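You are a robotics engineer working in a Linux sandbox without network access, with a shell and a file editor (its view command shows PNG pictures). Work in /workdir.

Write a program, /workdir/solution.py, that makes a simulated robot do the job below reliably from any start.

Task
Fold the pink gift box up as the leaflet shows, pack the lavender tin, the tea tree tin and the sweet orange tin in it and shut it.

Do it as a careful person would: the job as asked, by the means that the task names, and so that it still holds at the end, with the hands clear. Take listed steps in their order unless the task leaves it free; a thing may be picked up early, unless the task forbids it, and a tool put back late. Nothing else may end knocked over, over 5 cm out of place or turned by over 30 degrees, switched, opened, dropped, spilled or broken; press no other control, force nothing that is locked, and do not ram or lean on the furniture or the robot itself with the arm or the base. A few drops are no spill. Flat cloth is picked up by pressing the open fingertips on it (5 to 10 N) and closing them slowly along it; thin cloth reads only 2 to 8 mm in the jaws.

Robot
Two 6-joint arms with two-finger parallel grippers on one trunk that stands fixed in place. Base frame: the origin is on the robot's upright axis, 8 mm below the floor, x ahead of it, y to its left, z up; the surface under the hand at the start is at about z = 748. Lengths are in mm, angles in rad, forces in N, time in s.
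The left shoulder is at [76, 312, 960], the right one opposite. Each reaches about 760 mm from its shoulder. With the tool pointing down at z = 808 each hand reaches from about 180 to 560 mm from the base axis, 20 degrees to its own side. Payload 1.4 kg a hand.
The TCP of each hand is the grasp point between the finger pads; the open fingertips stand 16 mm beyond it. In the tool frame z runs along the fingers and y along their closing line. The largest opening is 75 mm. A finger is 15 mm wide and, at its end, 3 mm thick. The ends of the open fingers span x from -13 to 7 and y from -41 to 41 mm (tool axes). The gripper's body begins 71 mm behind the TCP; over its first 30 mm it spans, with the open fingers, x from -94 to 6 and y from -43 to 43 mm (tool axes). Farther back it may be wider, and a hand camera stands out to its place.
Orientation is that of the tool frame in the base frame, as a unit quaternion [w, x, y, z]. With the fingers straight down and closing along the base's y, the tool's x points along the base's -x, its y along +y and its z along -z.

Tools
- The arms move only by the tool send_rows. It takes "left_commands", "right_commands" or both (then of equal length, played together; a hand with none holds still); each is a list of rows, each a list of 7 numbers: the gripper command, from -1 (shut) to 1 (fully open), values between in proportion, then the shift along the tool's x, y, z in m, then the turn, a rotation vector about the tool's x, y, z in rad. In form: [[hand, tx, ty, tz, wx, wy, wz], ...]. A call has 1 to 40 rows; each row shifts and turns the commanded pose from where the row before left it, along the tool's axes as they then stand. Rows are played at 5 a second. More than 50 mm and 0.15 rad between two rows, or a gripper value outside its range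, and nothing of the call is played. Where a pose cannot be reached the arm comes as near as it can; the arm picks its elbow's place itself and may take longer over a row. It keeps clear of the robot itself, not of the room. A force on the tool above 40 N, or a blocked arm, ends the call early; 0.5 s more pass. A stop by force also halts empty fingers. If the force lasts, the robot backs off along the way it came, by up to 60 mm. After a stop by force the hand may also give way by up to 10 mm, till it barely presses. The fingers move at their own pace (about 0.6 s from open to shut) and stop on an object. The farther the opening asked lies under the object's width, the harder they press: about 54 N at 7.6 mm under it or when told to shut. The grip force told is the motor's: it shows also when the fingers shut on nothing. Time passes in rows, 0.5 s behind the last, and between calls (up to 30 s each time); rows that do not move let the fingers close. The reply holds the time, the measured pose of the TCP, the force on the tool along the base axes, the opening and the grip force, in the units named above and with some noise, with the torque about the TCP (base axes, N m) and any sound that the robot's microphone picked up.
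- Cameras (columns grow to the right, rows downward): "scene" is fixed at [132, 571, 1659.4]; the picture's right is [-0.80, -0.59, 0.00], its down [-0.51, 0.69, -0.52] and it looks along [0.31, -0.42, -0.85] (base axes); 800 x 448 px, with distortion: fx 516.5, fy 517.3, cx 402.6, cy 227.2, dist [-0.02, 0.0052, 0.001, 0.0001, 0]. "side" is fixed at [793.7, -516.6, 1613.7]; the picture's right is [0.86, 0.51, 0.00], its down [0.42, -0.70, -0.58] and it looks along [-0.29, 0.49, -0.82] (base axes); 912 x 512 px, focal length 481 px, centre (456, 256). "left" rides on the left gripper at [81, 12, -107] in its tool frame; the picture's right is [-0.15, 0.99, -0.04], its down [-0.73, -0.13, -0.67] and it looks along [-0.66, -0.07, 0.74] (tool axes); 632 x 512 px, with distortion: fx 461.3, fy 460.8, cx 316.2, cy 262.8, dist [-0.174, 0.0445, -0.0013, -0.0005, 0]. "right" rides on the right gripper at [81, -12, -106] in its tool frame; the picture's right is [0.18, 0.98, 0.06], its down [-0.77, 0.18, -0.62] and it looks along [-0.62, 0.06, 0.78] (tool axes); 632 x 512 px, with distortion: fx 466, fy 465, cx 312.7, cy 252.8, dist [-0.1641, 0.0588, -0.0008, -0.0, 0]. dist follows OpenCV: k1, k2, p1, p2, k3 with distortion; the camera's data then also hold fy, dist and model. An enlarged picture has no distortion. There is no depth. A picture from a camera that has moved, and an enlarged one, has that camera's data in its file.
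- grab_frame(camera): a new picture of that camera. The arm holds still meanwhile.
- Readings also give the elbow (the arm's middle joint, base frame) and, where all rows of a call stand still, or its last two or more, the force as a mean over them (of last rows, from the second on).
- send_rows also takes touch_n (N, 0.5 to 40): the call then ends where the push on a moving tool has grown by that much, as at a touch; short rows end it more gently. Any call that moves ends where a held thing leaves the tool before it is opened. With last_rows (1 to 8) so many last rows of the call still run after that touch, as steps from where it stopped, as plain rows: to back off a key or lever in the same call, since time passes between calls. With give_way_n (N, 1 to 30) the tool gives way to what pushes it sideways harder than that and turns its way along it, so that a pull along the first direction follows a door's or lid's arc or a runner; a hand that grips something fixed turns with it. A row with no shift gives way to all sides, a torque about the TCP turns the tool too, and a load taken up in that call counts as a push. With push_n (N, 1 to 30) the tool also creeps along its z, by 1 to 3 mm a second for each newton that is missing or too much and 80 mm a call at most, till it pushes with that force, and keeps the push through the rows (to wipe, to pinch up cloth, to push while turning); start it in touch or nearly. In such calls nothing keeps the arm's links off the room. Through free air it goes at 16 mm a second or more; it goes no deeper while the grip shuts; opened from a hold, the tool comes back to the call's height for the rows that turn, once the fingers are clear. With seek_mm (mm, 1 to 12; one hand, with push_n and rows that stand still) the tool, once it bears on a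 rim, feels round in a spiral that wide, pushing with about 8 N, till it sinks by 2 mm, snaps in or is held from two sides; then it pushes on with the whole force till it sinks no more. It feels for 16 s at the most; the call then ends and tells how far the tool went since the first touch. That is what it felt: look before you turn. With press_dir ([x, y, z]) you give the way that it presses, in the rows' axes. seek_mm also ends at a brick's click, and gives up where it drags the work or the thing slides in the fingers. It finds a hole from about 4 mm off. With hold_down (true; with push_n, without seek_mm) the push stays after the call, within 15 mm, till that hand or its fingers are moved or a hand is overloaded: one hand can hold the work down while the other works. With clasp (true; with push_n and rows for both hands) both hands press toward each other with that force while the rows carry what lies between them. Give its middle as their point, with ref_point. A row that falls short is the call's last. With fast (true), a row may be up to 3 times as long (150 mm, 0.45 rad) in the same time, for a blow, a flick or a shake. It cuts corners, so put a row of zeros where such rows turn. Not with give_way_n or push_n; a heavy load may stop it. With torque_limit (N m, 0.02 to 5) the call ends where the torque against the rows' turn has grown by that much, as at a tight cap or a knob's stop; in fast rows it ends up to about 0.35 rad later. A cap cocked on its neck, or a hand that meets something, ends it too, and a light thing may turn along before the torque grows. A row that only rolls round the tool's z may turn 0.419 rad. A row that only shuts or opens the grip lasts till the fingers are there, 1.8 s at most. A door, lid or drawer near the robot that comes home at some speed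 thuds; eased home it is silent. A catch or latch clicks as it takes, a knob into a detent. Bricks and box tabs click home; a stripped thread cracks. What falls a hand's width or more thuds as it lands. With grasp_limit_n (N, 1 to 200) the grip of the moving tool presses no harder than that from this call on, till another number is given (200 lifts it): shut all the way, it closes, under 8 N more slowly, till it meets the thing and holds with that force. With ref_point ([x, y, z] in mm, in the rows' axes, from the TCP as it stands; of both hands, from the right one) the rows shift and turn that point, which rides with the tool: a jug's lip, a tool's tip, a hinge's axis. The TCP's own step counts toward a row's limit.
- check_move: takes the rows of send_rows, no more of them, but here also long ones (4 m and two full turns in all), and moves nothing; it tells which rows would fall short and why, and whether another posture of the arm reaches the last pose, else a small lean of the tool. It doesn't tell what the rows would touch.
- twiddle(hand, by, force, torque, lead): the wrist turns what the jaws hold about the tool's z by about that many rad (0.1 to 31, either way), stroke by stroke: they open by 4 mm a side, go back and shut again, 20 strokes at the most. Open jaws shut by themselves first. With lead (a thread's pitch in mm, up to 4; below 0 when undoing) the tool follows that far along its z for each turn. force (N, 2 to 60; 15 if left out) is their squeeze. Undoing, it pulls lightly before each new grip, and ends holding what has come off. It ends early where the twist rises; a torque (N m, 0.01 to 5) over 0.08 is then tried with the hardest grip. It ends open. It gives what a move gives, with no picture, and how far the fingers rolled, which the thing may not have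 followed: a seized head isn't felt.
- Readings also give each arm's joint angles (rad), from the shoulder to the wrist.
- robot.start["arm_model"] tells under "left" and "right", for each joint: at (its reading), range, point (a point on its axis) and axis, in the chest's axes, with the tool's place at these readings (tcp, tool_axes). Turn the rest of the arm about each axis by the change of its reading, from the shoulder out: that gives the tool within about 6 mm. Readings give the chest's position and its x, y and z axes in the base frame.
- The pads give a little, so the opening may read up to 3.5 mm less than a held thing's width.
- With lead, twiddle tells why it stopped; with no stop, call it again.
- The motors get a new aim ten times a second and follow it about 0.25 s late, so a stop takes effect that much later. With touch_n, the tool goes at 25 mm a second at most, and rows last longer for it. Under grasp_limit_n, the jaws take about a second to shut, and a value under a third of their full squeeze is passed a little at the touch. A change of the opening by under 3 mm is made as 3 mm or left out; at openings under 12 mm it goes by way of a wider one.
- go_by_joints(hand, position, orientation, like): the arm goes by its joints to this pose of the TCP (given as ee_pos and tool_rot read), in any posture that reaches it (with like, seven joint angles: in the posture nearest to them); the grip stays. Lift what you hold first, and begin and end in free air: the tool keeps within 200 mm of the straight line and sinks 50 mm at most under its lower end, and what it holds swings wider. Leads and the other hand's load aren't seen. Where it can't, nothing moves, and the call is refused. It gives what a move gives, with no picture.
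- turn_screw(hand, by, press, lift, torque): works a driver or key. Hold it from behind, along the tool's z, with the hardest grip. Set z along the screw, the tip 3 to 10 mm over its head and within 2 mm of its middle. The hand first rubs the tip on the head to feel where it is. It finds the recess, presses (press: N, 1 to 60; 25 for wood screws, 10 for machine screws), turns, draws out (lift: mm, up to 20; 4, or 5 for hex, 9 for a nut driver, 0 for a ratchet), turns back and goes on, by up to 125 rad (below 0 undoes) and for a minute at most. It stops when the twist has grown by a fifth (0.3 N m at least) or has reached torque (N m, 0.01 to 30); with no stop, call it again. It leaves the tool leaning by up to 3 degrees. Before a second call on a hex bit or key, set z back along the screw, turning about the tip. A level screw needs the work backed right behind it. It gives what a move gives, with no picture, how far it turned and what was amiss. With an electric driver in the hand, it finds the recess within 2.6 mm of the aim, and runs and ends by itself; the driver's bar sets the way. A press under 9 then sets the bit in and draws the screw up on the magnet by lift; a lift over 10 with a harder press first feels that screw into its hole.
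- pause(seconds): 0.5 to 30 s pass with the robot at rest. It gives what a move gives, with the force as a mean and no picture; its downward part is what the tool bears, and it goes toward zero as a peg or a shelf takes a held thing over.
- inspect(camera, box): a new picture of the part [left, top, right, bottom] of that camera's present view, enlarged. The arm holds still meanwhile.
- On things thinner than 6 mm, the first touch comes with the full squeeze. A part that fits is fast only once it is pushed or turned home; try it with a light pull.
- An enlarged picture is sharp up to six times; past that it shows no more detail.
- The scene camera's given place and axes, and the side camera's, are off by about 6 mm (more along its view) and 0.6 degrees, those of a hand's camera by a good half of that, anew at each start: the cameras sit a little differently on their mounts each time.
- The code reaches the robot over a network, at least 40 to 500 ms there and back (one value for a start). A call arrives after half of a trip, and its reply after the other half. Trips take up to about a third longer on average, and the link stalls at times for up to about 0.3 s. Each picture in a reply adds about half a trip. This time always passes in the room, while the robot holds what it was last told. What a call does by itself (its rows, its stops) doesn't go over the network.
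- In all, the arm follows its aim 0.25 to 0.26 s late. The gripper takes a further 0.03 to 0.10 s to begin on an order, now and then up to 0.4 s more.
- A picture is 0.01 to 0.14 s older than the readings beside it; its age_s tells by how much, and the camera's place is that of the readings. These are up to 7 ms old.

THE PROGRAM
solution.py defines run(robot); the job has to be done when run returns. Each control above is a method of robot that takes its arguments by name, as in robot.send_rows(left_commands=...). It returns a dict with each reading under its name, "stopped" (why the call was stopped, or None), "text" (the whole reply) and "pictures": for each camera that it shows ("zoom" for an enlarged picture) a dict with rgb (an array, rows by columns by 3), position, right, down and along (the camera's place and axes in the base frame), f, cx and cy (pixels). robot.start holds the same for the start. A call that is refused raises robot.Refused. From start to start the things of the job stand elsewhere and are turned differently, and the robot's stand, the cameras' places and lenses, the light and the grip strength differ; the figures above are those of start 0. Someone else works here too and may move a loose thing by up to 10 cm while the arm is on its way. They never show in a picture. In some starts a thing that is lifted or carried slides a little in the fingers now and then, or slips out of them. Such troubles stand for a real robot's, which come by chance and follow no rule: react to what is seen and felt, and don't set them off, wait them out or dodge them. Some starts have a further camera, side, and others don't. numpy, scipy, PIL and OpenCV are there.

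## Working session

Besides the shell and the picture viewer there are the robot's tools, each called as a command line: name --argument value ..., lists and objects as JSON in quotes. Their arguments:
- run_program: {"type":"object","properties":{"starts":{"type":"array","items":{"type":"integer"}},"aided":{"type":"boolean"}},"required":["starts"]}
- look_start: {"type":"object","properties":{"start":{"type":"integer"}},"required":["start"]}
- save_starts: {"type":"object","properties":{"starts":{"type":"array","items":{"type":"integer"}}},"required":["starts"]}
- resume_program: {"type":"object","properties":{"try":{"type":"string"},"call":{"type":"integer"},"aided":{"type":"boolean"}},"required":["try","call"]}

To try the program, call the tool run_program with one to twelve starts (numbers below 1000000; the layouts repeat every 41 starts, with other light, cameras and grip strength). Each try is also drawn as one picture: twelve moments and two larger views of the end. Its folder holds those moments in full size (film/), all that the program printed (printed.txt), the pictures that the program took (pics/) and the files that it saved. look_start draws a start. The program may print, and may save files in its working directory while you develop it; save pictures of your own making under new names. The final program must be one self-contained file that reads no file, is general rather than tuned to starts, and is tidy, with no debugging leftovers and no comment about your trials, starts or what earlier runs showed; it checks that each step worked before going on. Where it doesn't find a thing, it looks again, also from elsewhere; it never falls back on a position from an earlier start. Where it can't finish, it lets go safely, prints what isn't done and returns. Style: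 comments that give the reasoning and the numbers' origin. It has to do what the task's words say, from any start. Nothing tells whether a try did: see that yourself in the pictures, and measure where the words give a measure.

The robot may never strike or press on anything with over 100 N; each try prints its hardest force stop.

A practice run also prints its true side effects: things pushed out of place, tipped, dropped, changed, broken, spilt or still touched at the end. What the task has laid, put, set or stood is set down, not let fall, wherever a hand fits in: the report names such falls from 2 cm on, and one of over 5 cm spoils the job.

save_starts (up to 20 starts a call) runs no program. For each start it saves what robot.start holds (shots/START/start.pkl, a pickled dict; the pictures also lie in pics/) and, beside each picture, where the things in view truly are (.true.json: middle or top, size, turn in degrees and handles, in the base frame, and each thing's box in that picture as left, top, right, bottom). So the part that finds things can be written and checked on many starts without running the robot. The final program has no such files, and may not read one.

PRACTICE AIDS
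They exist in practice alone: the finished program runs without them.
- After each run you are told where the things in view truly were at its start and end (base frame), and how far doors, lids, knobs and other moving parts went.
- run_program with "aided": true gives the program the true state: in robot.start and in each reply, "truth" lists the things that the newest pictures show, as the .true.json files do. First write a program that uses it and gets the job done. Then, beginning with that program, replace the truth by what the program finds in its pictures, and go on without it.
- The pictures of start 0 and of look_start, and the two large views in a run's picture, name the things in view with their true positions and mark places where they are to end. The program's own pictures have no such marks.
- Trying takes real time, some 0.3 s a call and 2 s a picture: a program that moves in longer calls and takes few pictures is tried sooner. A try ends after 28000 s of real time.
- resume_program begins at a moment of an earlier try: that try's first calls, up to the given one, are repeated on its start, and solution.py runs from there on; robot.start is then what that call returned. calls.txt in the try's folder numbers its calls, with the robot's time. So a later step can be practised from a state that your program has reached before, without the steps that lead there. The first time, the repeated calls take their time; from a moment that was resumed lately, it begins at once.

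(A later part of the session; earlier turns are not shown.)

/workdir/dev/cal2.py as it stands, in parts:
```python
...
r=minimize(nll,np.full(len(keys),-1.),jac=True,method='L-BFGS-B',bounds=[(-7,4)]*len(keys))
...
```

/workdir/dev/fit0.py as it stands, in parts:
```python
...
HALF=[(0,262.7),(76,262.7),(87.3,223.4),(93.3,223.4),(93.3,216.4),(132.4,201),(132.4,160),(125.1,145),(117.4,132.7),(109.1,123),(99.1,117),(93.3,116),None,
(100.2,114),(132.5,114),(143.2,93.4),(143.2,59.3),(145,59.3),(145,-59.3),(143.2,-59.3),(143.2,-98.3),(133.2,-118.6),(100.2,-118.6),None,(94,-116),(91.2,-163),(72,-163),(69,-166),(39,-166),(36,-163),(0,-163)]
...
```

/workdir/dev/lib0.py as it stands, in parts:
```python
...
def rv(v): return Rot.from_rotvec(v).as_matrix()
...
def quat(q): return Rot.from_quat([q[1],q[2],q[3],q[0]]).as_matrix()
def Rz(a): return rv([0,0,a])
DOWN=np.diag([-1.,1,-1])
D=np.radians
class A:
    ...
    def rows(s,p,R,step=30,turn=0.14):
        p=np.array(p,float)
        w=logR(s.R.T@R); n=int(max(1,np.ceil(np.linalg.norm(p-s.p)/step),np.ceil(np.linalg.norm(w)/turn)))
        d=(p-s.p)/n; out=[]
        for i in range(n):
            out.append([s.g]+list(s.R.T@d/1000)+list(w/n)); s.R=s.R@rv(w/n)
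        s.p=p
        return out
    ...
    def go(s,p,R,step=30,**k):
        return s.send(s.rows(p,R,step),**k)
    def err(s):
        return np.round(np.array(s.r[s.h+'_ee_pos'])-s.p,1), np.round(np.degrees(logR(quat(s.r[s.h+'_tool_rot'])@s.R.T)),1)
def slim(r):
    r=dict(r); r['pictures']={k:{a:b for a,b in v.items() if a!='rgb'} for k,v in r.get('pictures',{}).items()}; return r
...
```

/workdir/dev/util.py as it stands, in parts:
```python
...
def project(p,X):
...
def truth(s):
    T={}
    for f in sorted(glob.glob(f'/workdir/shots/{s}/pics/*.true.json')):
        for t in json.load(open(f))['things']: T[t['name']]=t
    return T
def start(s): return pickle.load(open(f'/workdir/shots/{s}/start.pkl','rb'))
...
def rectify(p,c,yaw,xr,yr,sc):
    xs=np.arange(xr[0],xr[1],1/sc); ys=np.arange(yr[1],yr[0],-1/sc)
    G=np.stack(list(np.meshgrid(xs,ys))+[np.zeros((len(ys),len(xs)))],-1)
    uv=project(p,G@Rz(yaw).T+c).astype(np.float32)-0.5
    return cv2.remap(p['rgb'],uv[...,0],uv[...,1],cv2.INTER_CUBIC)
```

```bash
cd /workdir
cat dev/lib0.py > solution.py; cat >> solution.py <<'EOF'
from PIL import Image
def proj(p,X):
    c=np.array([p['right'],p['down'],p['along']])@(X-p['position']); return p['f']*c[:2]/c[2]+[p['cx'],p['cy']]
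def run(robot):
    L,R=A(robot,'left'),A(robot,'right'); log=[]
    out=open('log.txt','w')
    def P(*a): print(*a,file=out,flush=True)
    def jump(a,p,Rm):
        q=Rot.from_matrix(Rm).as_quat()
        a.r=robot.go_by_joints(hand=a.h,position=[float(x) for x in p],orientation=[float(q[i]) for i in(3,0,1,2)]); a.p=np.array(p,float);a.R=Rm
    cam=robot.start['pictures']['side']; p=np.array([520,-150,960.]); v=p-cam['position']; v/=np.linalg.norm(v)
    z=np.array([.9,.4,0]); z-=v*(z@v); z/=np.linalg.norm(z)
    for name,Rm in (('y',np.c_[np.cross(v,z),v,z]),('x',np.c_[v,np.cross(z,v),z])):
        jump(R,p,Rm)
        for g in (1,-1):
            R.g=g; R.go(R.p,R.R); R.go(R.p,R.R)
            for nm,off,w in (('a',-70,75),('b',-20,40)):
                u=proj(cam,p+Rm@[-15,0,off]); r=robot.inspect(camera='side',box=[int(u[0]-w),int(u[1]-w),int(u[0]+w),int(u[1]+w)])
                log.append((name+nm+str(g),slim(R.r),r['pictures']['zoom']))
    log.append(('hand',slim(R.r),robot.grab_frame(camera='right')['pictures']['right']))
    pickle.dump(log,open('log.pkl','wb'))
    jump(R,[400,-150,790],DOWN)
    def S(n): P(n,R.r['time_s'],R.r['right_ee_pos'],R.err(),R.r['right_force'],R.r['stopped'],[l for l in R.r['text'].split('\n') if not l.startswith(('left_','right_','chest','time','right joints'))])
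    for i in range(14): R.go(R.p-[0,0,4],R.R); S('down')
    R.go([400,-150,790],R.R); S('up')
    R.go([400,-150,730],R.R,step=5,touch_n=5); S('touch')
    R.go(R.p,R.R); S('zero')
    R.go(R.p+[0,0,20],R.R); S('up20')
    jump(R,[400,-150,790],DOWN);S('jump')
    jump(R,[400,-150,790],DOWN);S('jump')
    jump(R,[400,-150,750],DOWN);S('jump in')
    R.go([400,-150,790],R.R); S('up')
    # how near may the other hand come
    L.g=-1; jump(L,[400,150,790],DOWN)
    jump(R,[400,-50,790],DOWN)
    for nm,Rm in (('down',DOWN),('tilt30',rv([-.52,0,0])@DOWN),('body out',Rz(1.2)@DOWN),('cam out',rv([-.52,0,0])@Rz(-1.57)@DOWN)):
        try:
            jump(L,[400,150,790],Rm)
            P(nm,robot.check_move(left_commands=L.rows([400,-50,790],Rm,step=5))['text'])
        except robot.Refused as e: P(nm,e)
EOF
```

```text
(no output)
```

run_program --starts '[0]' --aided true

```text
start 0: the program ran to its end; ended at 42 s after 52 calls; force stops 0; side effects: none; picture: runs/006_start0/film.png
truly, at the start (base frame, mm): pink gift box middle [417.0, -132.0, 750.0], turned -137.0 degrees; lavender tin middle [503.0, 106.0, 762.0], turned -173.0 degrees; pink gift box inside top [418.0, -133.0, 751.0], turned -137.0 degrees; tea tree tin middle [528.0, 195.0, 762.0], turned -112.0 degrees; sweet orange tin middle [489.0, 283.0, 762.0], turned -107.0 degrees; pink gift box right front ear middle [269.0, -150.0, 750.0], turned to -0.0 degrees (shut 90.0, open 0.0); pink gift box front wall middle [358.0, -69.0, 750.0], turned to -0.0 degrees (shut 90.0, open 0.0); pink gift box wall top middle [340.0, -49.0, 750.0], turned to -0.0 degrees (shut 90.0, open 0.0); pink gift box right side middle [328.0, -214.0, 750.0], turned to 0.0 degrees (shut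 90.0, open 0.0); pink gift box inner wall middle [321.0, -30.0, 750.0], turned to -0.0 degrees (shut 90.0, open 0.0); pink gift box right back ear middle [387.0, -276.0, 750.0], turned to 0.0 degrees (shut 90.0, open 0.0); pink gift box back wall middle [475.0, -195.0, 750.0], turned to -0.0 degrees (shut 90.0, open 0.0); pink gift box left front ear middle [445.0, 14.0, 750.0], turned to -0.0 degrees (shut 90.0, open 0.0); pink gift box left side middle [505.0, -50.0, 750.0], turned to 0.0 degrees (shut 90.0, open 0.0); pink gift box left back ear middle [563.0, -112.0, 750.0], turned to 0.0 degrees (shut 90.0, open 0.0); pink gift box right lid wing middle [452.0, -330.0, 750.0], turned to 0.0 degrees (shut 90.0, open 0.0)
truly, at the end (base frame, mm): pink gift box middle [417.0, -132.0, 750.0], turned -137.0 degrees; lavender tin middle [503.0, 106.0, 762.0], turned -173.0 degrees; pink gift box inside top [418.0, -133.0, 751.0], turned -137.0 degrees; tea tree tin middle [528.0, 195.0, 762.0], turned -112.0 degrees; sweet orange tin middle [489.0, 283.0, 762.0], turned -107.0 degrees; pink gift box front wall middle [358.0, -69.0, 750.0], turned to 0.0 degrees (shut 90.0, open 0.0); pink gift box wall top middle [339.0, -49.0, 750.0], turned to -0.0 degrees (shut 90.0, open 0.0); pink gift box left front ear middle [445.0, 14.0, 750.0], turned to 0.0 degrees (shut 90.0, open 0.0); pink gift box inner wall middle [321.0, -30.0, 750.0], turned to -0.0 degrees (shut 90.0, open 0.0); pink gift box left side middle [505.0, -50.0, 750.0], turned to 0.0 degrees (shut 90.0, open 0.0); tin tray middle [515.0, 210.0, 754.0], turned -174.0 degrees; pink gift box back wall middle [475.0, -195.0, 750.0], turned to -0.0 degrees (shut 90.0, open 0.0); pink gift box right front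 ear middle [269.0, -150.0, 750.0], turned to 0.0 degrees (shut 90.0, open 0.0); pink gift box left back ear middle [563.0, -112.0, 750.0], turned to 0.0 degrees (shut 90.0, open 0.0); pink gift box right side middle [328.0, -214.0, 750.0], turned to 0.0 degrees (shut 90.0, open 0.0); pink gift box right back ear middle [386.0, -277.0, 750.0], turned to 0.0 degrees (shut 90.0, open 0.0)
truly, parts that move: pink gift box right front ear turns from 90 (shut) to 0 (open) degrees: -0 at the start, -0 to -0 on the way, 0 at the end; pink gift box front wall turns from 90 (shut) to 0 (open) degrees: -0 at the start, -0 to -0 on the way, 0 at the end; pink gift box wall top turns from 90 (shut) to 0 (open) degrees: -0 at the start, -0 to -0 on the way, -0 at the end; pink gift box right side turns from 90 (shut) to 0 (open) degrees: 0 at the start, 0 to 0 on the way, 0 at the end; pink gift box inner wall turns from 90 (shut) to 0 (open) degrees: -0 at the start, -0 to -0 on the way, -0 at the end; pink gift box right back ear turns from 90 (shut) to 0 (open) degrees: 0 at the start, 0 to 0 on the way, 0 at the end; pink gift box back wall turns from 90 (shut) to 0 (open) degrees: -0 at the start, -0 to -0 on the way, -0 at the end; pink gift box left front ear turns from 90 (shut) to 0 (open) degrees: -0 at the start, -0 to -0 on the way, 0 at the end
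```

```bash
cd /workdir && d=$(ls -d runs/* | tail -1); cat $d/log.txt | sed 's/array//g' | cut -c1-330; python3 - $d <<'EOF'
import sys; sys.path.insert(0,'/workdir/dev')
from util import *
from lib0 import quat
log=pickle.load(open(sys.argv[1]+'/log.pkl','rb'))
ims=[]
for nm,r,p in log:
    if nm not in('ya-1','xa-1','yb-1','xb-1','xb1'): continue
    R=quat(r['right_tool_rot']);t=np.array(r['right_ee_pos'])
    sc,a,b=(2.4,(-140,140),(-220,40)) if nm[1]=='a' else (5,(-75,45) if nm[0]=='y' else (-60,60),(-85,40))
    A,B=np.meshgrid(np.arange(*a,1/sc),np.arange(*b,1/sc))
    G=np.stack([A,0*A,B] if nm[0]=='y' else [0*A,A,B],-1)
    uv=project(p,G@R.T+t).astype(np.float32)-.5
    im=cv2.remap(p['rgb'],uv[...,0],uv[...,1],cv2.INTER_CUBIC); im=(255*(im/255.)**.55).astype(np.uint8)
    st=20 if nm[1]=='a' else 10
    for x in range(-140,141,st):
        for y in range(-220,41,st): cv2.circle(im,(int((x-a[0])*sc),int((y-b[0])*sc)),2 if x==0 or y==0 else 1,(255,0,0) if x==0 or y==0 else (0,0,255),-1)
    ims.append((nm,im[:620]))
ims=dict(ims)
W=Image.new('RGB',(1800,1240))
for k,n in enumerate(('yb-1','xb-1','xb1')): W.paste(Image.fromarray(ims[n]),(600*k,0))
for k,n in enumerate(('ya-1','xa-1')): W.paste(Image.fromarray(ims[n]),(640*k,620))
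W.paste(Image.fromarray(log[-1][2]['rgb']).resize((506,410)),(1294,620))
W.save('pics/w.png')
EOF
```

```text
down 14.8 [399.2, -149.9, 790.0] (([-0.8,  0.1,  4. ]), ([ 0.5,  0.1, -0.3])) [-1.5, -1.8, 0.8] None []
down 15.6 [400.4, -149.3, 788.1] (([0.4, 0.7, 6.1]), ([ 0.6, -0.1, -0.5])) [-0.9, 0.2, 0.8] None []
down 16.5 [401.7, -148.8, 784.4] (([1.7, 1.2, 6.4]), ([ 0.7, -0.3, -0.5])) [0.0, -0.6, 1.2] None []
down 17.3 [402.3, -148.7, 779.5] (([2.3, 1.3, 5.5]), ([ 0.7, -0.3, -0.5])) [0.0, -0.2, 1.3] None []
down 18.1 [402.3, -148.5, 775.2] (([2.3, 1.5, 5.2]), ([ 0.6, -0.3, -0.5])) [-0.4, -0.3, 0.9] None []
down 18.9 [403.1, -148.7, 772.2] (([3.1, 1.3, 6.2]), ([ 0.7, -0.5, -0.3])) [-0.2, 0.3, 1.6] None []
down 19.8 [403.2, -148.3, 767.8] (([3.2, 1.7, 5.8]), ([ 0.7, -0.6, -0.3])) [0.7, -0.4, 2.0] None []
down 20.6 [403.4, -148.0, 766.3] (([3.4, 2. , 8.3]), ([ 0.7, -0.6, -0.3])) [-0.1, -0.4, 2.5] None []
down 21.4 [403.5, -147.9, 765.8] (([ 3.5,  2.1, 11.8]), ([ 0.7, -0.6, -0.3])) [-0.8, 0.2, 4.5] None []
down 22.2 [403.6, -147.7, 765.4] (([ 3.6,  2.3, 15.4]), ([ 0.8, -0.6, -0.3])) [0.3, -1.1, 6.3] None []
down 23.0 [403.6, -147.8, 765.1] (([ 3.6,  2.2, 19.1]), ([ 0.7, -0.6, -0.3])) [0.3, -0.9, 7.2] None []
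down 23.9 [403.5, -147.9, 764.7] (([ 3.5,  2.1, 22.7]), ([ 0.7, -0.6, -0.3])) [-2.8, -0.9, 10.1] None []
down 24.7 [403.4, -147.9, 764.2] (([ 3.4,  2.1, 26.2]), ([ 0.7, -0.5, -0.3])) [-1.8, -1.8, 11.7] None []
down 25.5 [403.5, -147.7, 763.8] (([ 3.5,  2.3, 29.8]), ([ 0.6, -0.3, -0.2])) [-3.1, -2.3, 13.5] None []
up 26.5 [396.9, -150.6, 783.1] (([-3.1, -0.6, -6.9]), ([ 0.2,  0.9, -0.3])) [5.1, 2.0, -1.5] None []
touch 29.0 [402.5, -148.8, 767.2] (([ 2.5,  1.2, 37.2]), ([ 0.7, -0.2, -0.3])) [-0.2, 1.0, 2.6] stopped in row 9 (right hand): the force on the tool changed by as much as was asked; the commanded pose now lies on the row's line, as far along as the tool got ["stopped in row 9 (right hand): the force on the tool changed by as muc
zero 29.9 [402.6, -148.8, 767.2] (([ 2.6,  1.2, 37.2]), ([ 0.7, -0.3, -0.3])) [0.8, -0.3, 1.4] None []
up20 30.7 [396.5, -151.7, 776.5] (([-3.5, -1.7, 26.5]), ([ 0.2,  1.1, -0.5])) [0.7, 0.1, -2.6] None []
jump 31.5 [396.5, -151.3, 782.5] (([-3.5, -1.3, -7.5]), ([ 0.2,  1. , -0.2])) [3.4, 1.8, -2.2] None []
jump 32.4 [396.6, -150.8, 782.6] (([-3.4, -0.8, -7.4]), ([ 0.2,  1. , -0.2])) [1.4, 0.4, -1.9] None []
jump in 33.2 [406.9, -146.7, 765.7] (([ 6.9,  3.3, 15.7]), ([ 1. , -1.4, -0.2])) [-2.3, -1.2, 6.3] None []
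up 34.3 [393.3, -151.7, 782.7] (([-6.7, -1.7, -7.3]), ([-0.1,  1.4, -0.1])) [-0.4, 0.4, -1.8] None []
down left hand would fall short: row 12, 13, 14, 15, 16, 17, 18, 19, 20, 21, 22, 23, 24, 25, 26, 27, 28, 29, 30, 31, 32, 33, 34, 35, 36, 37, 38, 39, 40 (row 12: the arm would meet the other arm; short by 3.0 mm and 0.0 rad; no clear posture reaches the last pose from here)
tilt30 left hand would fall short: row 29, 30, 31, 32, 33, 34, 35, 36, 37, 38, 39, 40 (row 29: the arm would meet the other arm; short by 5.0 mm and 0.0 rad; no clear posture reaches the last pose from here; it does with the tool turned by [-0.524, 0.0, 0.0] rad about the base axes)
body out left hand would fall short: row 22, 23, 24, 25, 26, 27, 28, 29, 30, 31, 32, 33, 34, 35, 36, 37, 38, 39, 40 (row 22: the arm would meet the other arm; short by 3.0 mm and 0.0 rad; no clear posture reaches the last pose from here; it does with the tool turned by [-0.192, -0.489, 0.0] rad about the base axes)
cam out left hand would fall short: row 26, 27, 28, 29, 30, 31, 32, 33, 34, 35, 36, 37, 38, 39, 40 (row 26: the arm would meet the other arm; short by 6.0 mm and 0.0 rad; no clear posture reaches the last pose from here; it does with the tool turned by [-0.367, -0.314, 0.192] rad about the base axes)
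```

View /workdir/pics/w.png

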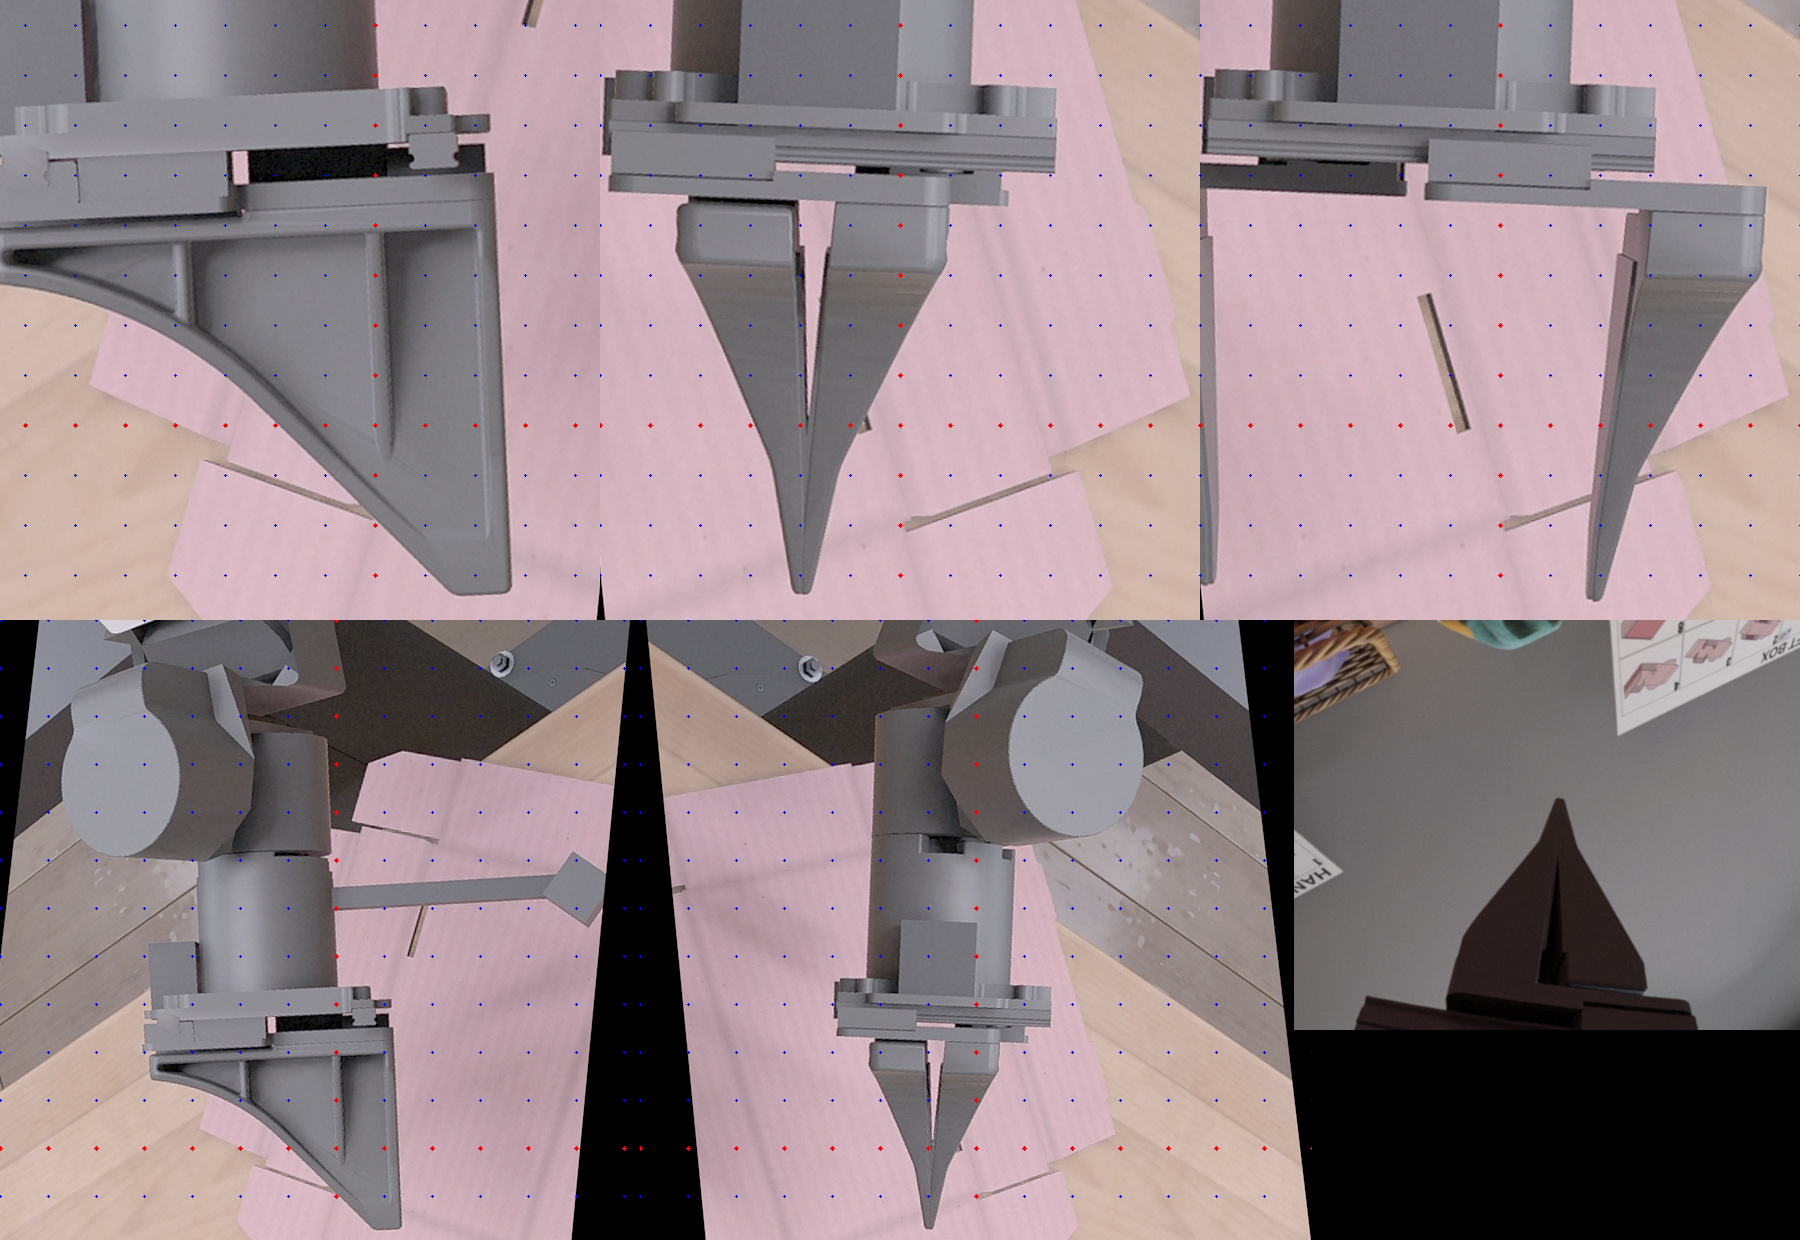

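```bash
cd /workdir
python3 - <<'EOF'
import sys; sys.path.insert(0,'/workdir/dev')
from util import *
W=Image.new('RGB',(5*390,4*270))
for s in range(20):
    st=start(s);b=truth(s)['pink gift box']
    im=rectify(st['pictures']['side'],np.array([0,0,b['centre'][2]]),-np.pi/2,(-600,700),(0,900),.3)
    for y in(-300,300):
        cv2.circle(im,(int((y+600)*.3),int(840*.3)),int(490*.3),(255,255,0),1)
    cv2.putText(im,str(s),(5,20),0,.7,(255,0,0),2)
    W.paste(Image.fromarray(im),(s%5*390,s//5*270))
W.save('pics/w.png')
EOF
```

```text
(no output)
```

View /workdir/pics/w.png

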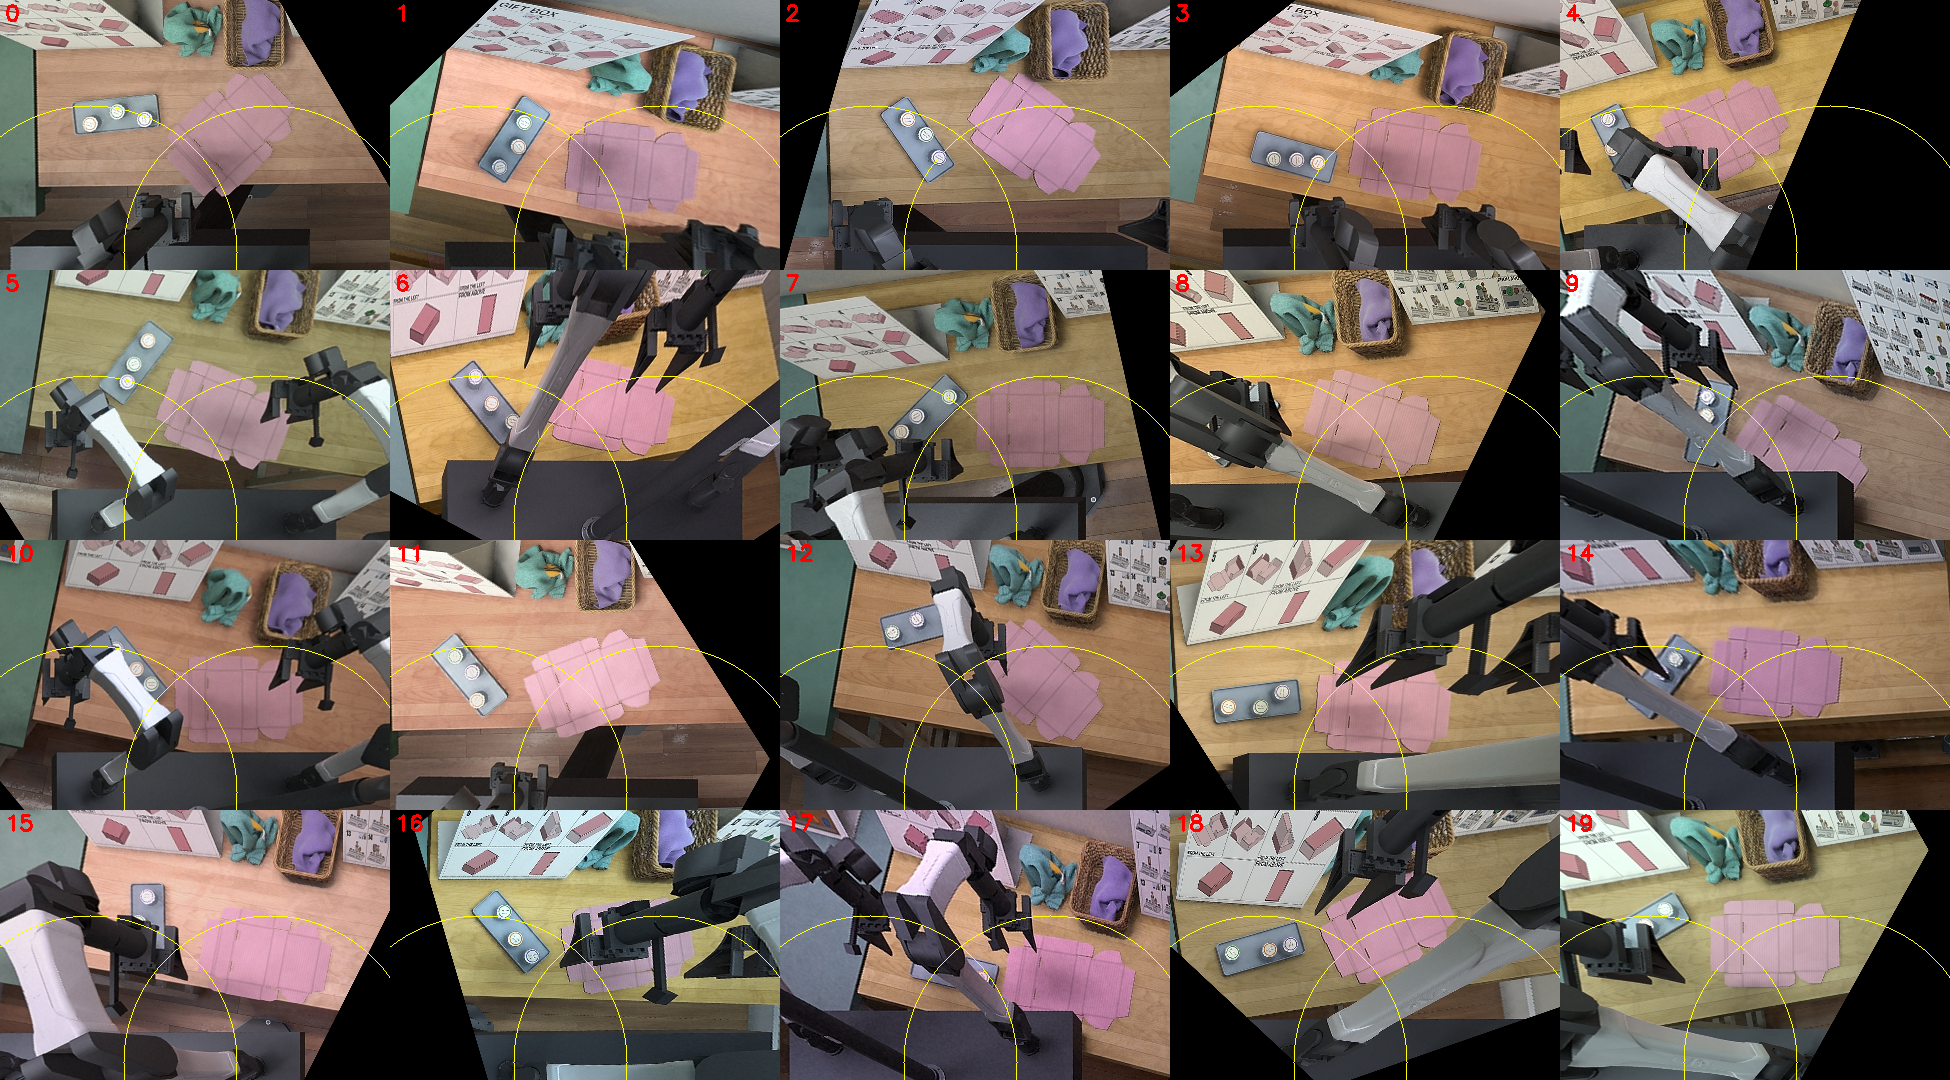

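```bash
cd /workdir && cat > dev/tips.py <<'EOF'
import sys; sys.path.insert(0,'/workdir/dev')
from util import *
from lib0 import quat
from scipy.optimize import least_squares
O=[];ims=[]
for s in range(20):
    st=start(s)
    for h in('left','right'):
        p=st['pictures'][h];R=quat(st[h+'_tool_rot']);t=np.array(st[h+'_ee_pos'])
        for sg in(-1,1):
            u=project(p,t+R@[6.6,sg*38.5,15.6]);d=u-project(p,t+R@[6.6,sg*39.5,5]);d/=np.linalg.norm(d);n=np.array([-d[1],d[0]])
            A,B=np.meshgrid(np.arange(-35,35,.25),np.arange(-45,35,.25))
            uv=(u+A[...,None]*n+B[...,None]*d-.5).astype(np.float32)
            c=cv2.remap(p['rgb'],uv[...,0],uv[...,1],cv2.INTER_CUBIC);im=c.max(2)
            th,m=cv2.threshold(im,0,1,cv2.THRESH_BINARY_INV+cv2.THRESH_OTSU)
            k,lab=cv2.connectedComponents(m);l=np.bincount(lab[0],minlength=2)[1:].argmax()+1
            ys,xs=np.nonzero(lab==l);top=ys>=ys.max()-6
            e=u+n*(xs[top].mean()*.25-35)+d*(ys.max()*.25-45)
            if ys.max()<310 and top.sum()<300: O.append((p,R,t,sg,e,h))
            if s<5: ims.append(c[::-1][::2,::2])
        if s<8: print(h,np.round(R.T@(p['position']-t)),np.round(R.T@p['along'],2),p['f'],p['rgb'].shape)
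f=lambda x:np.concatenate([project(p,t+R@(x*[1,sg,1]))-e for p,R,t,sg,e,h in O])
r=least_squares(f,[6.6,38.5,15.6],loss='soft_l1',f_scale=8);print(len(O),r.x,np.std(r.fun))
r=least_squares(lambda x:f(np.array([x[0],38.5,x[1]])),[6.6,15.6],loss='soft_l1',f_scale=8);print(r.x,np.std(r.fun))
Image.fromarray(np.vstack([np.hstack(ims[:10]),np.hstack(ims[10:])])).save('pics/w.png')
m=st['arm_model']['right'];P=np.array(m['point']);print(np.linalg.norm(np.diff(P,axis=0),axis=1),[ (start(s)['chest position'],start(s)['arm_model']['left']['point'][0]) for s in range(4)])
A=np.array(m['axis']);W=P[5]+A[5]*((P[4]-P[5])@A[5]);print(np.linalg.norm(W-P[4]),np.array(m['tool_axes'])@(m['tcp']-W))
EOF
python3 dev/tips.py
```

```text
left [  82.   13. -107.] [-0.67 -0.07  0.74] 461.3 (512, 632, 3)
right [  82.  -12. -107.] [-0.62  0.06  0.78] 466.0 (512, 632, 3)
left [  83.    6. -108.] [-0.65 -0.03  0.76] 393.6 (512, 632, 3)
right [  79.   -3. -106.] [-0.56  0.01  0.83] 483.9 (512, 632, 3)
left [  80.   12. -109.] [-0.56 -0.12  0.82] 423.5 (512, 632, 3)
right [  81.   -6. -111.] [-0.6   0.02  0.8 ] 419.8 (512, 632, 3)
left [  76.   12. -105.] [-0.65 -0.05  0.76] 452.5 (512, 632, 3)
right [  78.  -13. -105.] [-0.67  0.09  0.74] 414.7 (512, 632, 3)
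left [  81.    7. -107.] [-0.57 -0.12  0.81] 457.9 (512, 632, 3)
right [  77.   -8. -106.] [-0.57  0.07  0.82] 412.7 (512, 632, 3)
left [  82.    8. -109.] [-0.6  -0.01  0.8 ] 456.2 (512, 632, 3)
right [  83.  -11. -110.] [-0.64  0.04  0.77] 479.5 (512, 632, 3)
left [  86.    5. -106.] [-0.66 -0.01  0.75] 459.2 (512, 632, 3)
right [  80.  -13. -110.] [-0.6   0.05  0.8 ] 403.7 (512, 632, 3)
left [  83.    5. -107.] [-0.61 -0.12  0.78] 489.2 (512, 632, 3)
right [  87.   -5. -109.] [-0.56  0.08  0.82] 499.4 (512, 632, 3)
76 [ 0.35592958 41.64045843 25.1543737 ] 8.250828807870022
[ 6.27611725 15.49376295] 8.509778600967866
[ 45.54228804   0.         264.01469656 252.23655564  83.87138964
  52.99386757] [([0.0, 0.1, 960.1], [60.0, 300.0, -40.9]), ([-0.1, 0.1, 960.0], [60.0, 300.0, -40.9]), ([0.0, 0.0, 960.0], [60.0, 300.0, -40.9]), ([-0.1, 0.1, 960.0], [60.0, 300.0, -40.9])]
73.99042613320056 [4.40228149e+01 2.00354335e-02 1.66275976e+02]
```

View /workdir/pics/w.png

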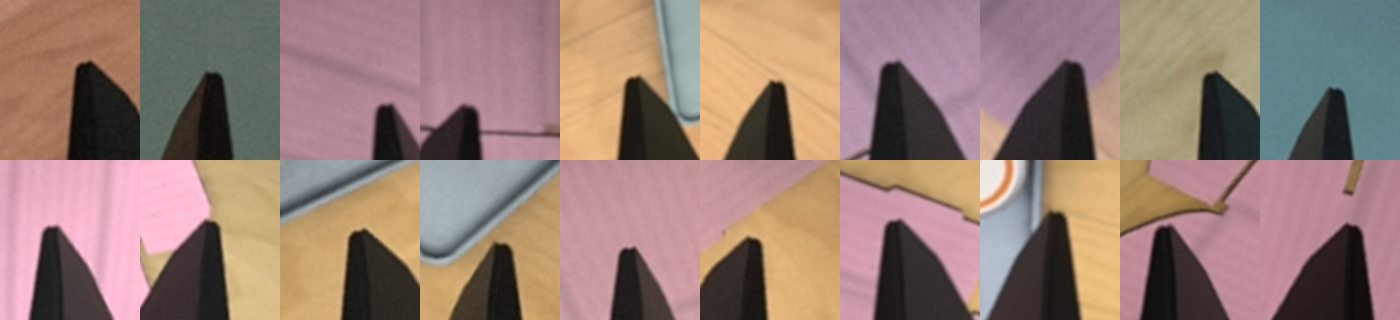

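```bash
mkdir -p /workdir/src && cd /workdir && cat > src/10_kin.py <<'EOF'
import cv2
import numpy as np

rad = np.radians
X, Y, Z = np.eye(3)


class Failed(Exception):
    """A step did not work out."""


def unit(v):
    v = np.asarray(v, float)
    return v / np.maximum(np.linalg.norm(v, axis=-1, keepdims=True), 1e-9)


def rot(vector):
    """Rotation matrix of a rotation vector."""
    return cv2.Rodrigues(np.asarray(vector, float))[0]


def rotvec(matrix):
    return cv2.Rodrigues(np.ascontiguousarray(matrix, float))[0].ravel()


def about(axis, angle):
    """Rotations about coordinate axis 0, 1 or 2, for an array of angles."""
    angle = np.asarray(angle, float)
    i, j = (axis + 1) % 3, (axis + 2) % 3
    out = np.zeros(angle.shape + (3, 3))
    out[..., axis, axis] = 1
    out[..., i, i] = out[..., j, j] = np.cos(angle)
    out[..., j, i] = np.sin(angle)
    out[..., i, j] = -out[..., j, i]
    return out


def wrap(angle):
    return (angle + np.pi) % (2 * np.pi) - np.pi


# ---------------------------------------------------------------------------
# Kinematics
# ---------------------------------------------------------------------------

MOVING_JOINTS = [0, 1, 3, 4, 5, 6]      # the third of the seven readings is a fixed joint
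TIP = np.array([1.5, 0.0, 16.0])        # middle of the shut fingers' flat end, tool frame


class Chain:
    """Closed-form kinematics of one arm, with lengths from robot.start["arm_model"].

    Joint vectors are (azimuth, shoulder, elbow, wrist pitch, wrist swing, roll), with
    the left arm's mirrored signs undone. Everything works on arrays of them.
    """

    def __init__(self, start, hand):
        model = start["arm_model"][hand]
        at, limits, point, axis = (np.array(model[key], float)[MOVING_JOINTS]
                                   for key in ("at", "range", "point", "axis"))
        mirror = np.sign(axis[0, 2])
        self.sign = np.array([mirror, 1, 1, 1, mirror, mirror])
        self.zero = np.array([0, 0, 0, 0, np.pi / 2, 0])
        self.low, self.high = np.sort((limits.T - self.zero) * self.sign, axis=0)
        self.base = np.r_[point[0, :2], point[1, 2]] + start["chest position"]
        self.shoulder = np.linalg.norm((point[1] - point[0])[:2])
        self.upper, self.fore = np.linalg.norm(np.diff(point[1:4], axis=0), axis=1)
        fore = point[3] - point[2]
        self.crank = np.arctan2(fore @ np.cross(axis[1], Z), fore[2]) - at[1] - at[2]
        wrist = point[4] + axis[4] * ((point[3] - point[4]) @ axis[4])
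        self.wrist = np.linalg.norm(wrist - point[3])
        self.tool = np.array(model["tool_axes"]) @ (model["tcp"] - wrist)

    def from_reading(self, angles):
        return (np.array(angles)[MOVING_JOINTS] - self.zero) * self.sign

    def links(self, q):
        """Shoulder, elbow, wrist pitch joint and wrist centre."""
        azimuth = q[..., :1]
        slope = np.cumsum(q[..., 1:4], axis=-1) + [0, self.crank, 0]
        slope = np.concatenate([np.full_like(azimuth, np.pi / 2), slope], axis=-1)
        length = np.array([self.shoulder, self.upper, self.fore, self.wrist])
        out = np.cumsum(length * np.sin(slope), axis=-1)
        up = np.cumsum(length * np.cos(slope), axis=-1)
        return self.base + np.stack([out * np.cos(azimuth), out * np.sin(azimuth), up], axis=-1)

    def forward(self, q):
        R = (about(2, q[..., 0]) @ about(1, q[..., 1:4].sum(-1))
             @ about(0, q[..., 4]) @ about(2, q[..., 5]))
        return self.links(q)[..., 3, :] + R @ self.tool, R

    def inverse(self, p, R):
        """Joints for TCP poses, and the room (rad) to the nearest limit; below 0: unreachable."""
        w = p - R @ self.tool - self.base
        azimuth = np.arctan2(w[..., 1], w[..., 0])
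        M = about(2, -azimuth) @ R
        pitch = np.arctan2(M[..., 0, 2], M[..., 2, 2]) % (2 * np.pi)
        swing = -np.arcsin(np.clip(M[..., 1, 2], -1, 1))
        roll = np.arctan2(M[..., 1, 0], M[..., 1, 1])
        out = np.hypot(w[..., 0], w[..., 1]) - self.shoulder - self.wrist * np.sin(pitch)
        up = w[..., 2] - self.wrist * np.cos(pitch)
        cos = (out ** 2 + up ** 2 - self.upper ** 2 - self.fore ** 2) / (2 * self.upper * self.fore)
        bend = np.arccos(np.clip(cos, -1, 1))
        shoulder = np.arctan2(out, up) - np.arctan2(self.fore * np.sin(bend),
                                                    self.upper + self.fore * np.cos(bend))
        elbow = bend - self.crank
        q = np.stack([azimuth, shoulder, elbow, pitch - shoulder - elbow, swing, roll], axis=-1)
        return q, np.minimum(q - self.low, self.high - q).min(-1)

    def tip_jacobian(self, q):
        """How the fingertip moves (mm) per rad of each joint: 6 x 3."""
        p, R = self.forward(q + 1e-5 * np.r_[np.zeros((1, 6)), np.eye(6)])
        tips = p + R @ TIP
        return (tips[1:] - tips[0]) / 1e-5
EOF
python3 - <<'EOF'
import pickle,sys
sys.path.insert(0,'dev')
from lib0 import quat
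exec(open('src/10_kin.py').read())
np.set_printoptions(precision=2,suppress=True,linewidth=200)
for s in (0,8,11):
    st,log=pickle.load(open(f'runs/005_start{s}/log.pkl','rb'))
    for hh in('right','left'):
        C=Chain(st,hh);E=[];T=[];D=[]
        for h,pc,Rc,r,g in log:
            if h!=hh: continue
            q=C.from_reading(r[h+'_joint angles']);p,R=C.forward(q)
            E.append(np.r_[p-r[h+'_ee_pos'],1000*rotvec(R@quat(r[h+'_tool_rot']).T)])
            P,RR=C.forward(q+1e-3*np.eye(6))
            J=np.c_[(P-p),[rotvec(a@R.T)*1e3 for a in RR]]
            T.append(J@np.r_[r[h+'_force'],r[h+'_ft_torque']]);D.append(q-C.inverse(pc,Rc)[0])
        T=np.array(T);D=np.array(D)
        print(np.mean(E,0),np.std(E,0),'k',np.array([np.polyfit(D[:,j],T[:,j],1)[0] for j in range(6)]),'corr',np.array([np.corrcoef(D[:,j],T[:,j])[0,1] for j in range(6)]))
print(np.c_[D*1000,T][:14])
EOF
```

```text
[ 0.02  0.12  0.06 -0.32  0.02 -0.15] [0.29 0.24 0.29 1.04 1.04 1.03] k [ 23.07 -15.45  67.42 -34.29  -1.83   0.85] corr [ 0.35 -0.51  0.78 -0.51 -0.16  0.06]
[0.01 0.13 0.01 0.11 0.06 0.12] [0.34 0.29 0.31 1.24 0.91 1.04] k [ -2.34  -9.57  48.79 -54.09   5.7    3.48] corr [-0.02 -0.41  0.75 -0.77  0.35  0.23]
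[-0.08 -0.13 -0.22 -0.32  0.16  0.03] [0.24 0.21 0.22 0.91 1.14 1.  ] k [ 32.63 -16.1   69.5  -51.8   -0.37   7.3 ] corr [ 0.44 -0.64  0.82 -0.56 -0.03  0.54]
[ 0.07 -0.15 -0.22  0.13 -0.11 -0.15] [0.25 0.28 0.33 1.33 1.17 0.75] k [ 23.87  -4.37  51.67 -37.74   1.74  -1.79] corr [ 0.26 -0.16  0.64 -0.47  0.09 -0.15]
[ 0.06 -0.06  0.08  0.04 -0.05  0.24] [0.27 0.27 0.27 1.03 0.83 1.01] k [ 40.63 -16.46  91.92 -55.03   2.     6.03] corr [ 0.42 -0.6   0.77 -0.6   0.13  0.42]
[-0.01 -0.1  -0.12  0.2  -0.2   0.02] [0.25 0.28 0.32 1.13 1.07 1.02] k [ 14.45  -3.65  56.87 -47.56   4.47   0.14] corr [ 0.14 -0.16  0.8  -0.68  0.23  0.02]
[[  6.59 -14.51  10.58   2.68  -8.9    8.46  -0.28   0.13   0.54   0.4   -0.     0.08]
 [  3.62  23.79 -17.46  13.38   9.27 -11.12   0.18  -0.1   -0.81  -0.73  -0.06   0.11]
 [  4.11  -8.96   1.58   1.79   9.38   6.78   0.47   0.57   1.3    0.99  -0.06   0.19]
 [  0.82 -22.09  27.81 -19.97  -9.32  -8.87  -0.31   0.39   1.     0.75   0.12  -0.03]
 [  5.17  16.28  -1.68   0.09   5.67  -8.73   0.63   0.    -0.58  -0.5   -0.22   0.07]
 [  5.95  -2.62  -7.98   9.86   9.1   -8.51  -0.47  -0.47  -0.9   -0.42   0.18   0.05]
 [ -2.76  19.16 -11.77  16.46  -6.04  11.1    0.21   0.58  -0.22  -0.17  -0.25   0.03]
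 [  5.53 -12.05  10.94  -3.79   0.05  -1.35  -0.16   0.33   0.79   0.54   0.05  -0.04]
 [  0.02 -14.86  -4.78   3.21   9.84   9.34   0.11  -0.2   -0.35  -0.18   0.    -0.03]
 [  4.66   7.7   10.08  -3.61  11.97  -3.58   0.44   0.48   0.55   0.34  -0.06  -0.02]
 [ -1.19  18.39  -4.96   1.64  -6.09  13.8   -0.06  -0.08  -0.97  -0.76  -0.04  -0.07]
 [  4.53  17.69  -3.09  -1.43  -0.07  -3.69  -0.34   0.16  -0.51  -0.26   0.2    0.04]
 [ -0.85  -7.51 -18.32  11.04  -9.21  17.64   0.23  -0.74  -0.68  -0.29   0.05   0.01]
 [  6.21  14.22  -2.67   3.48  13.34  -4.19  -0.3   -0.05  -0.27  -0.21   0.12  -0.04]]
```

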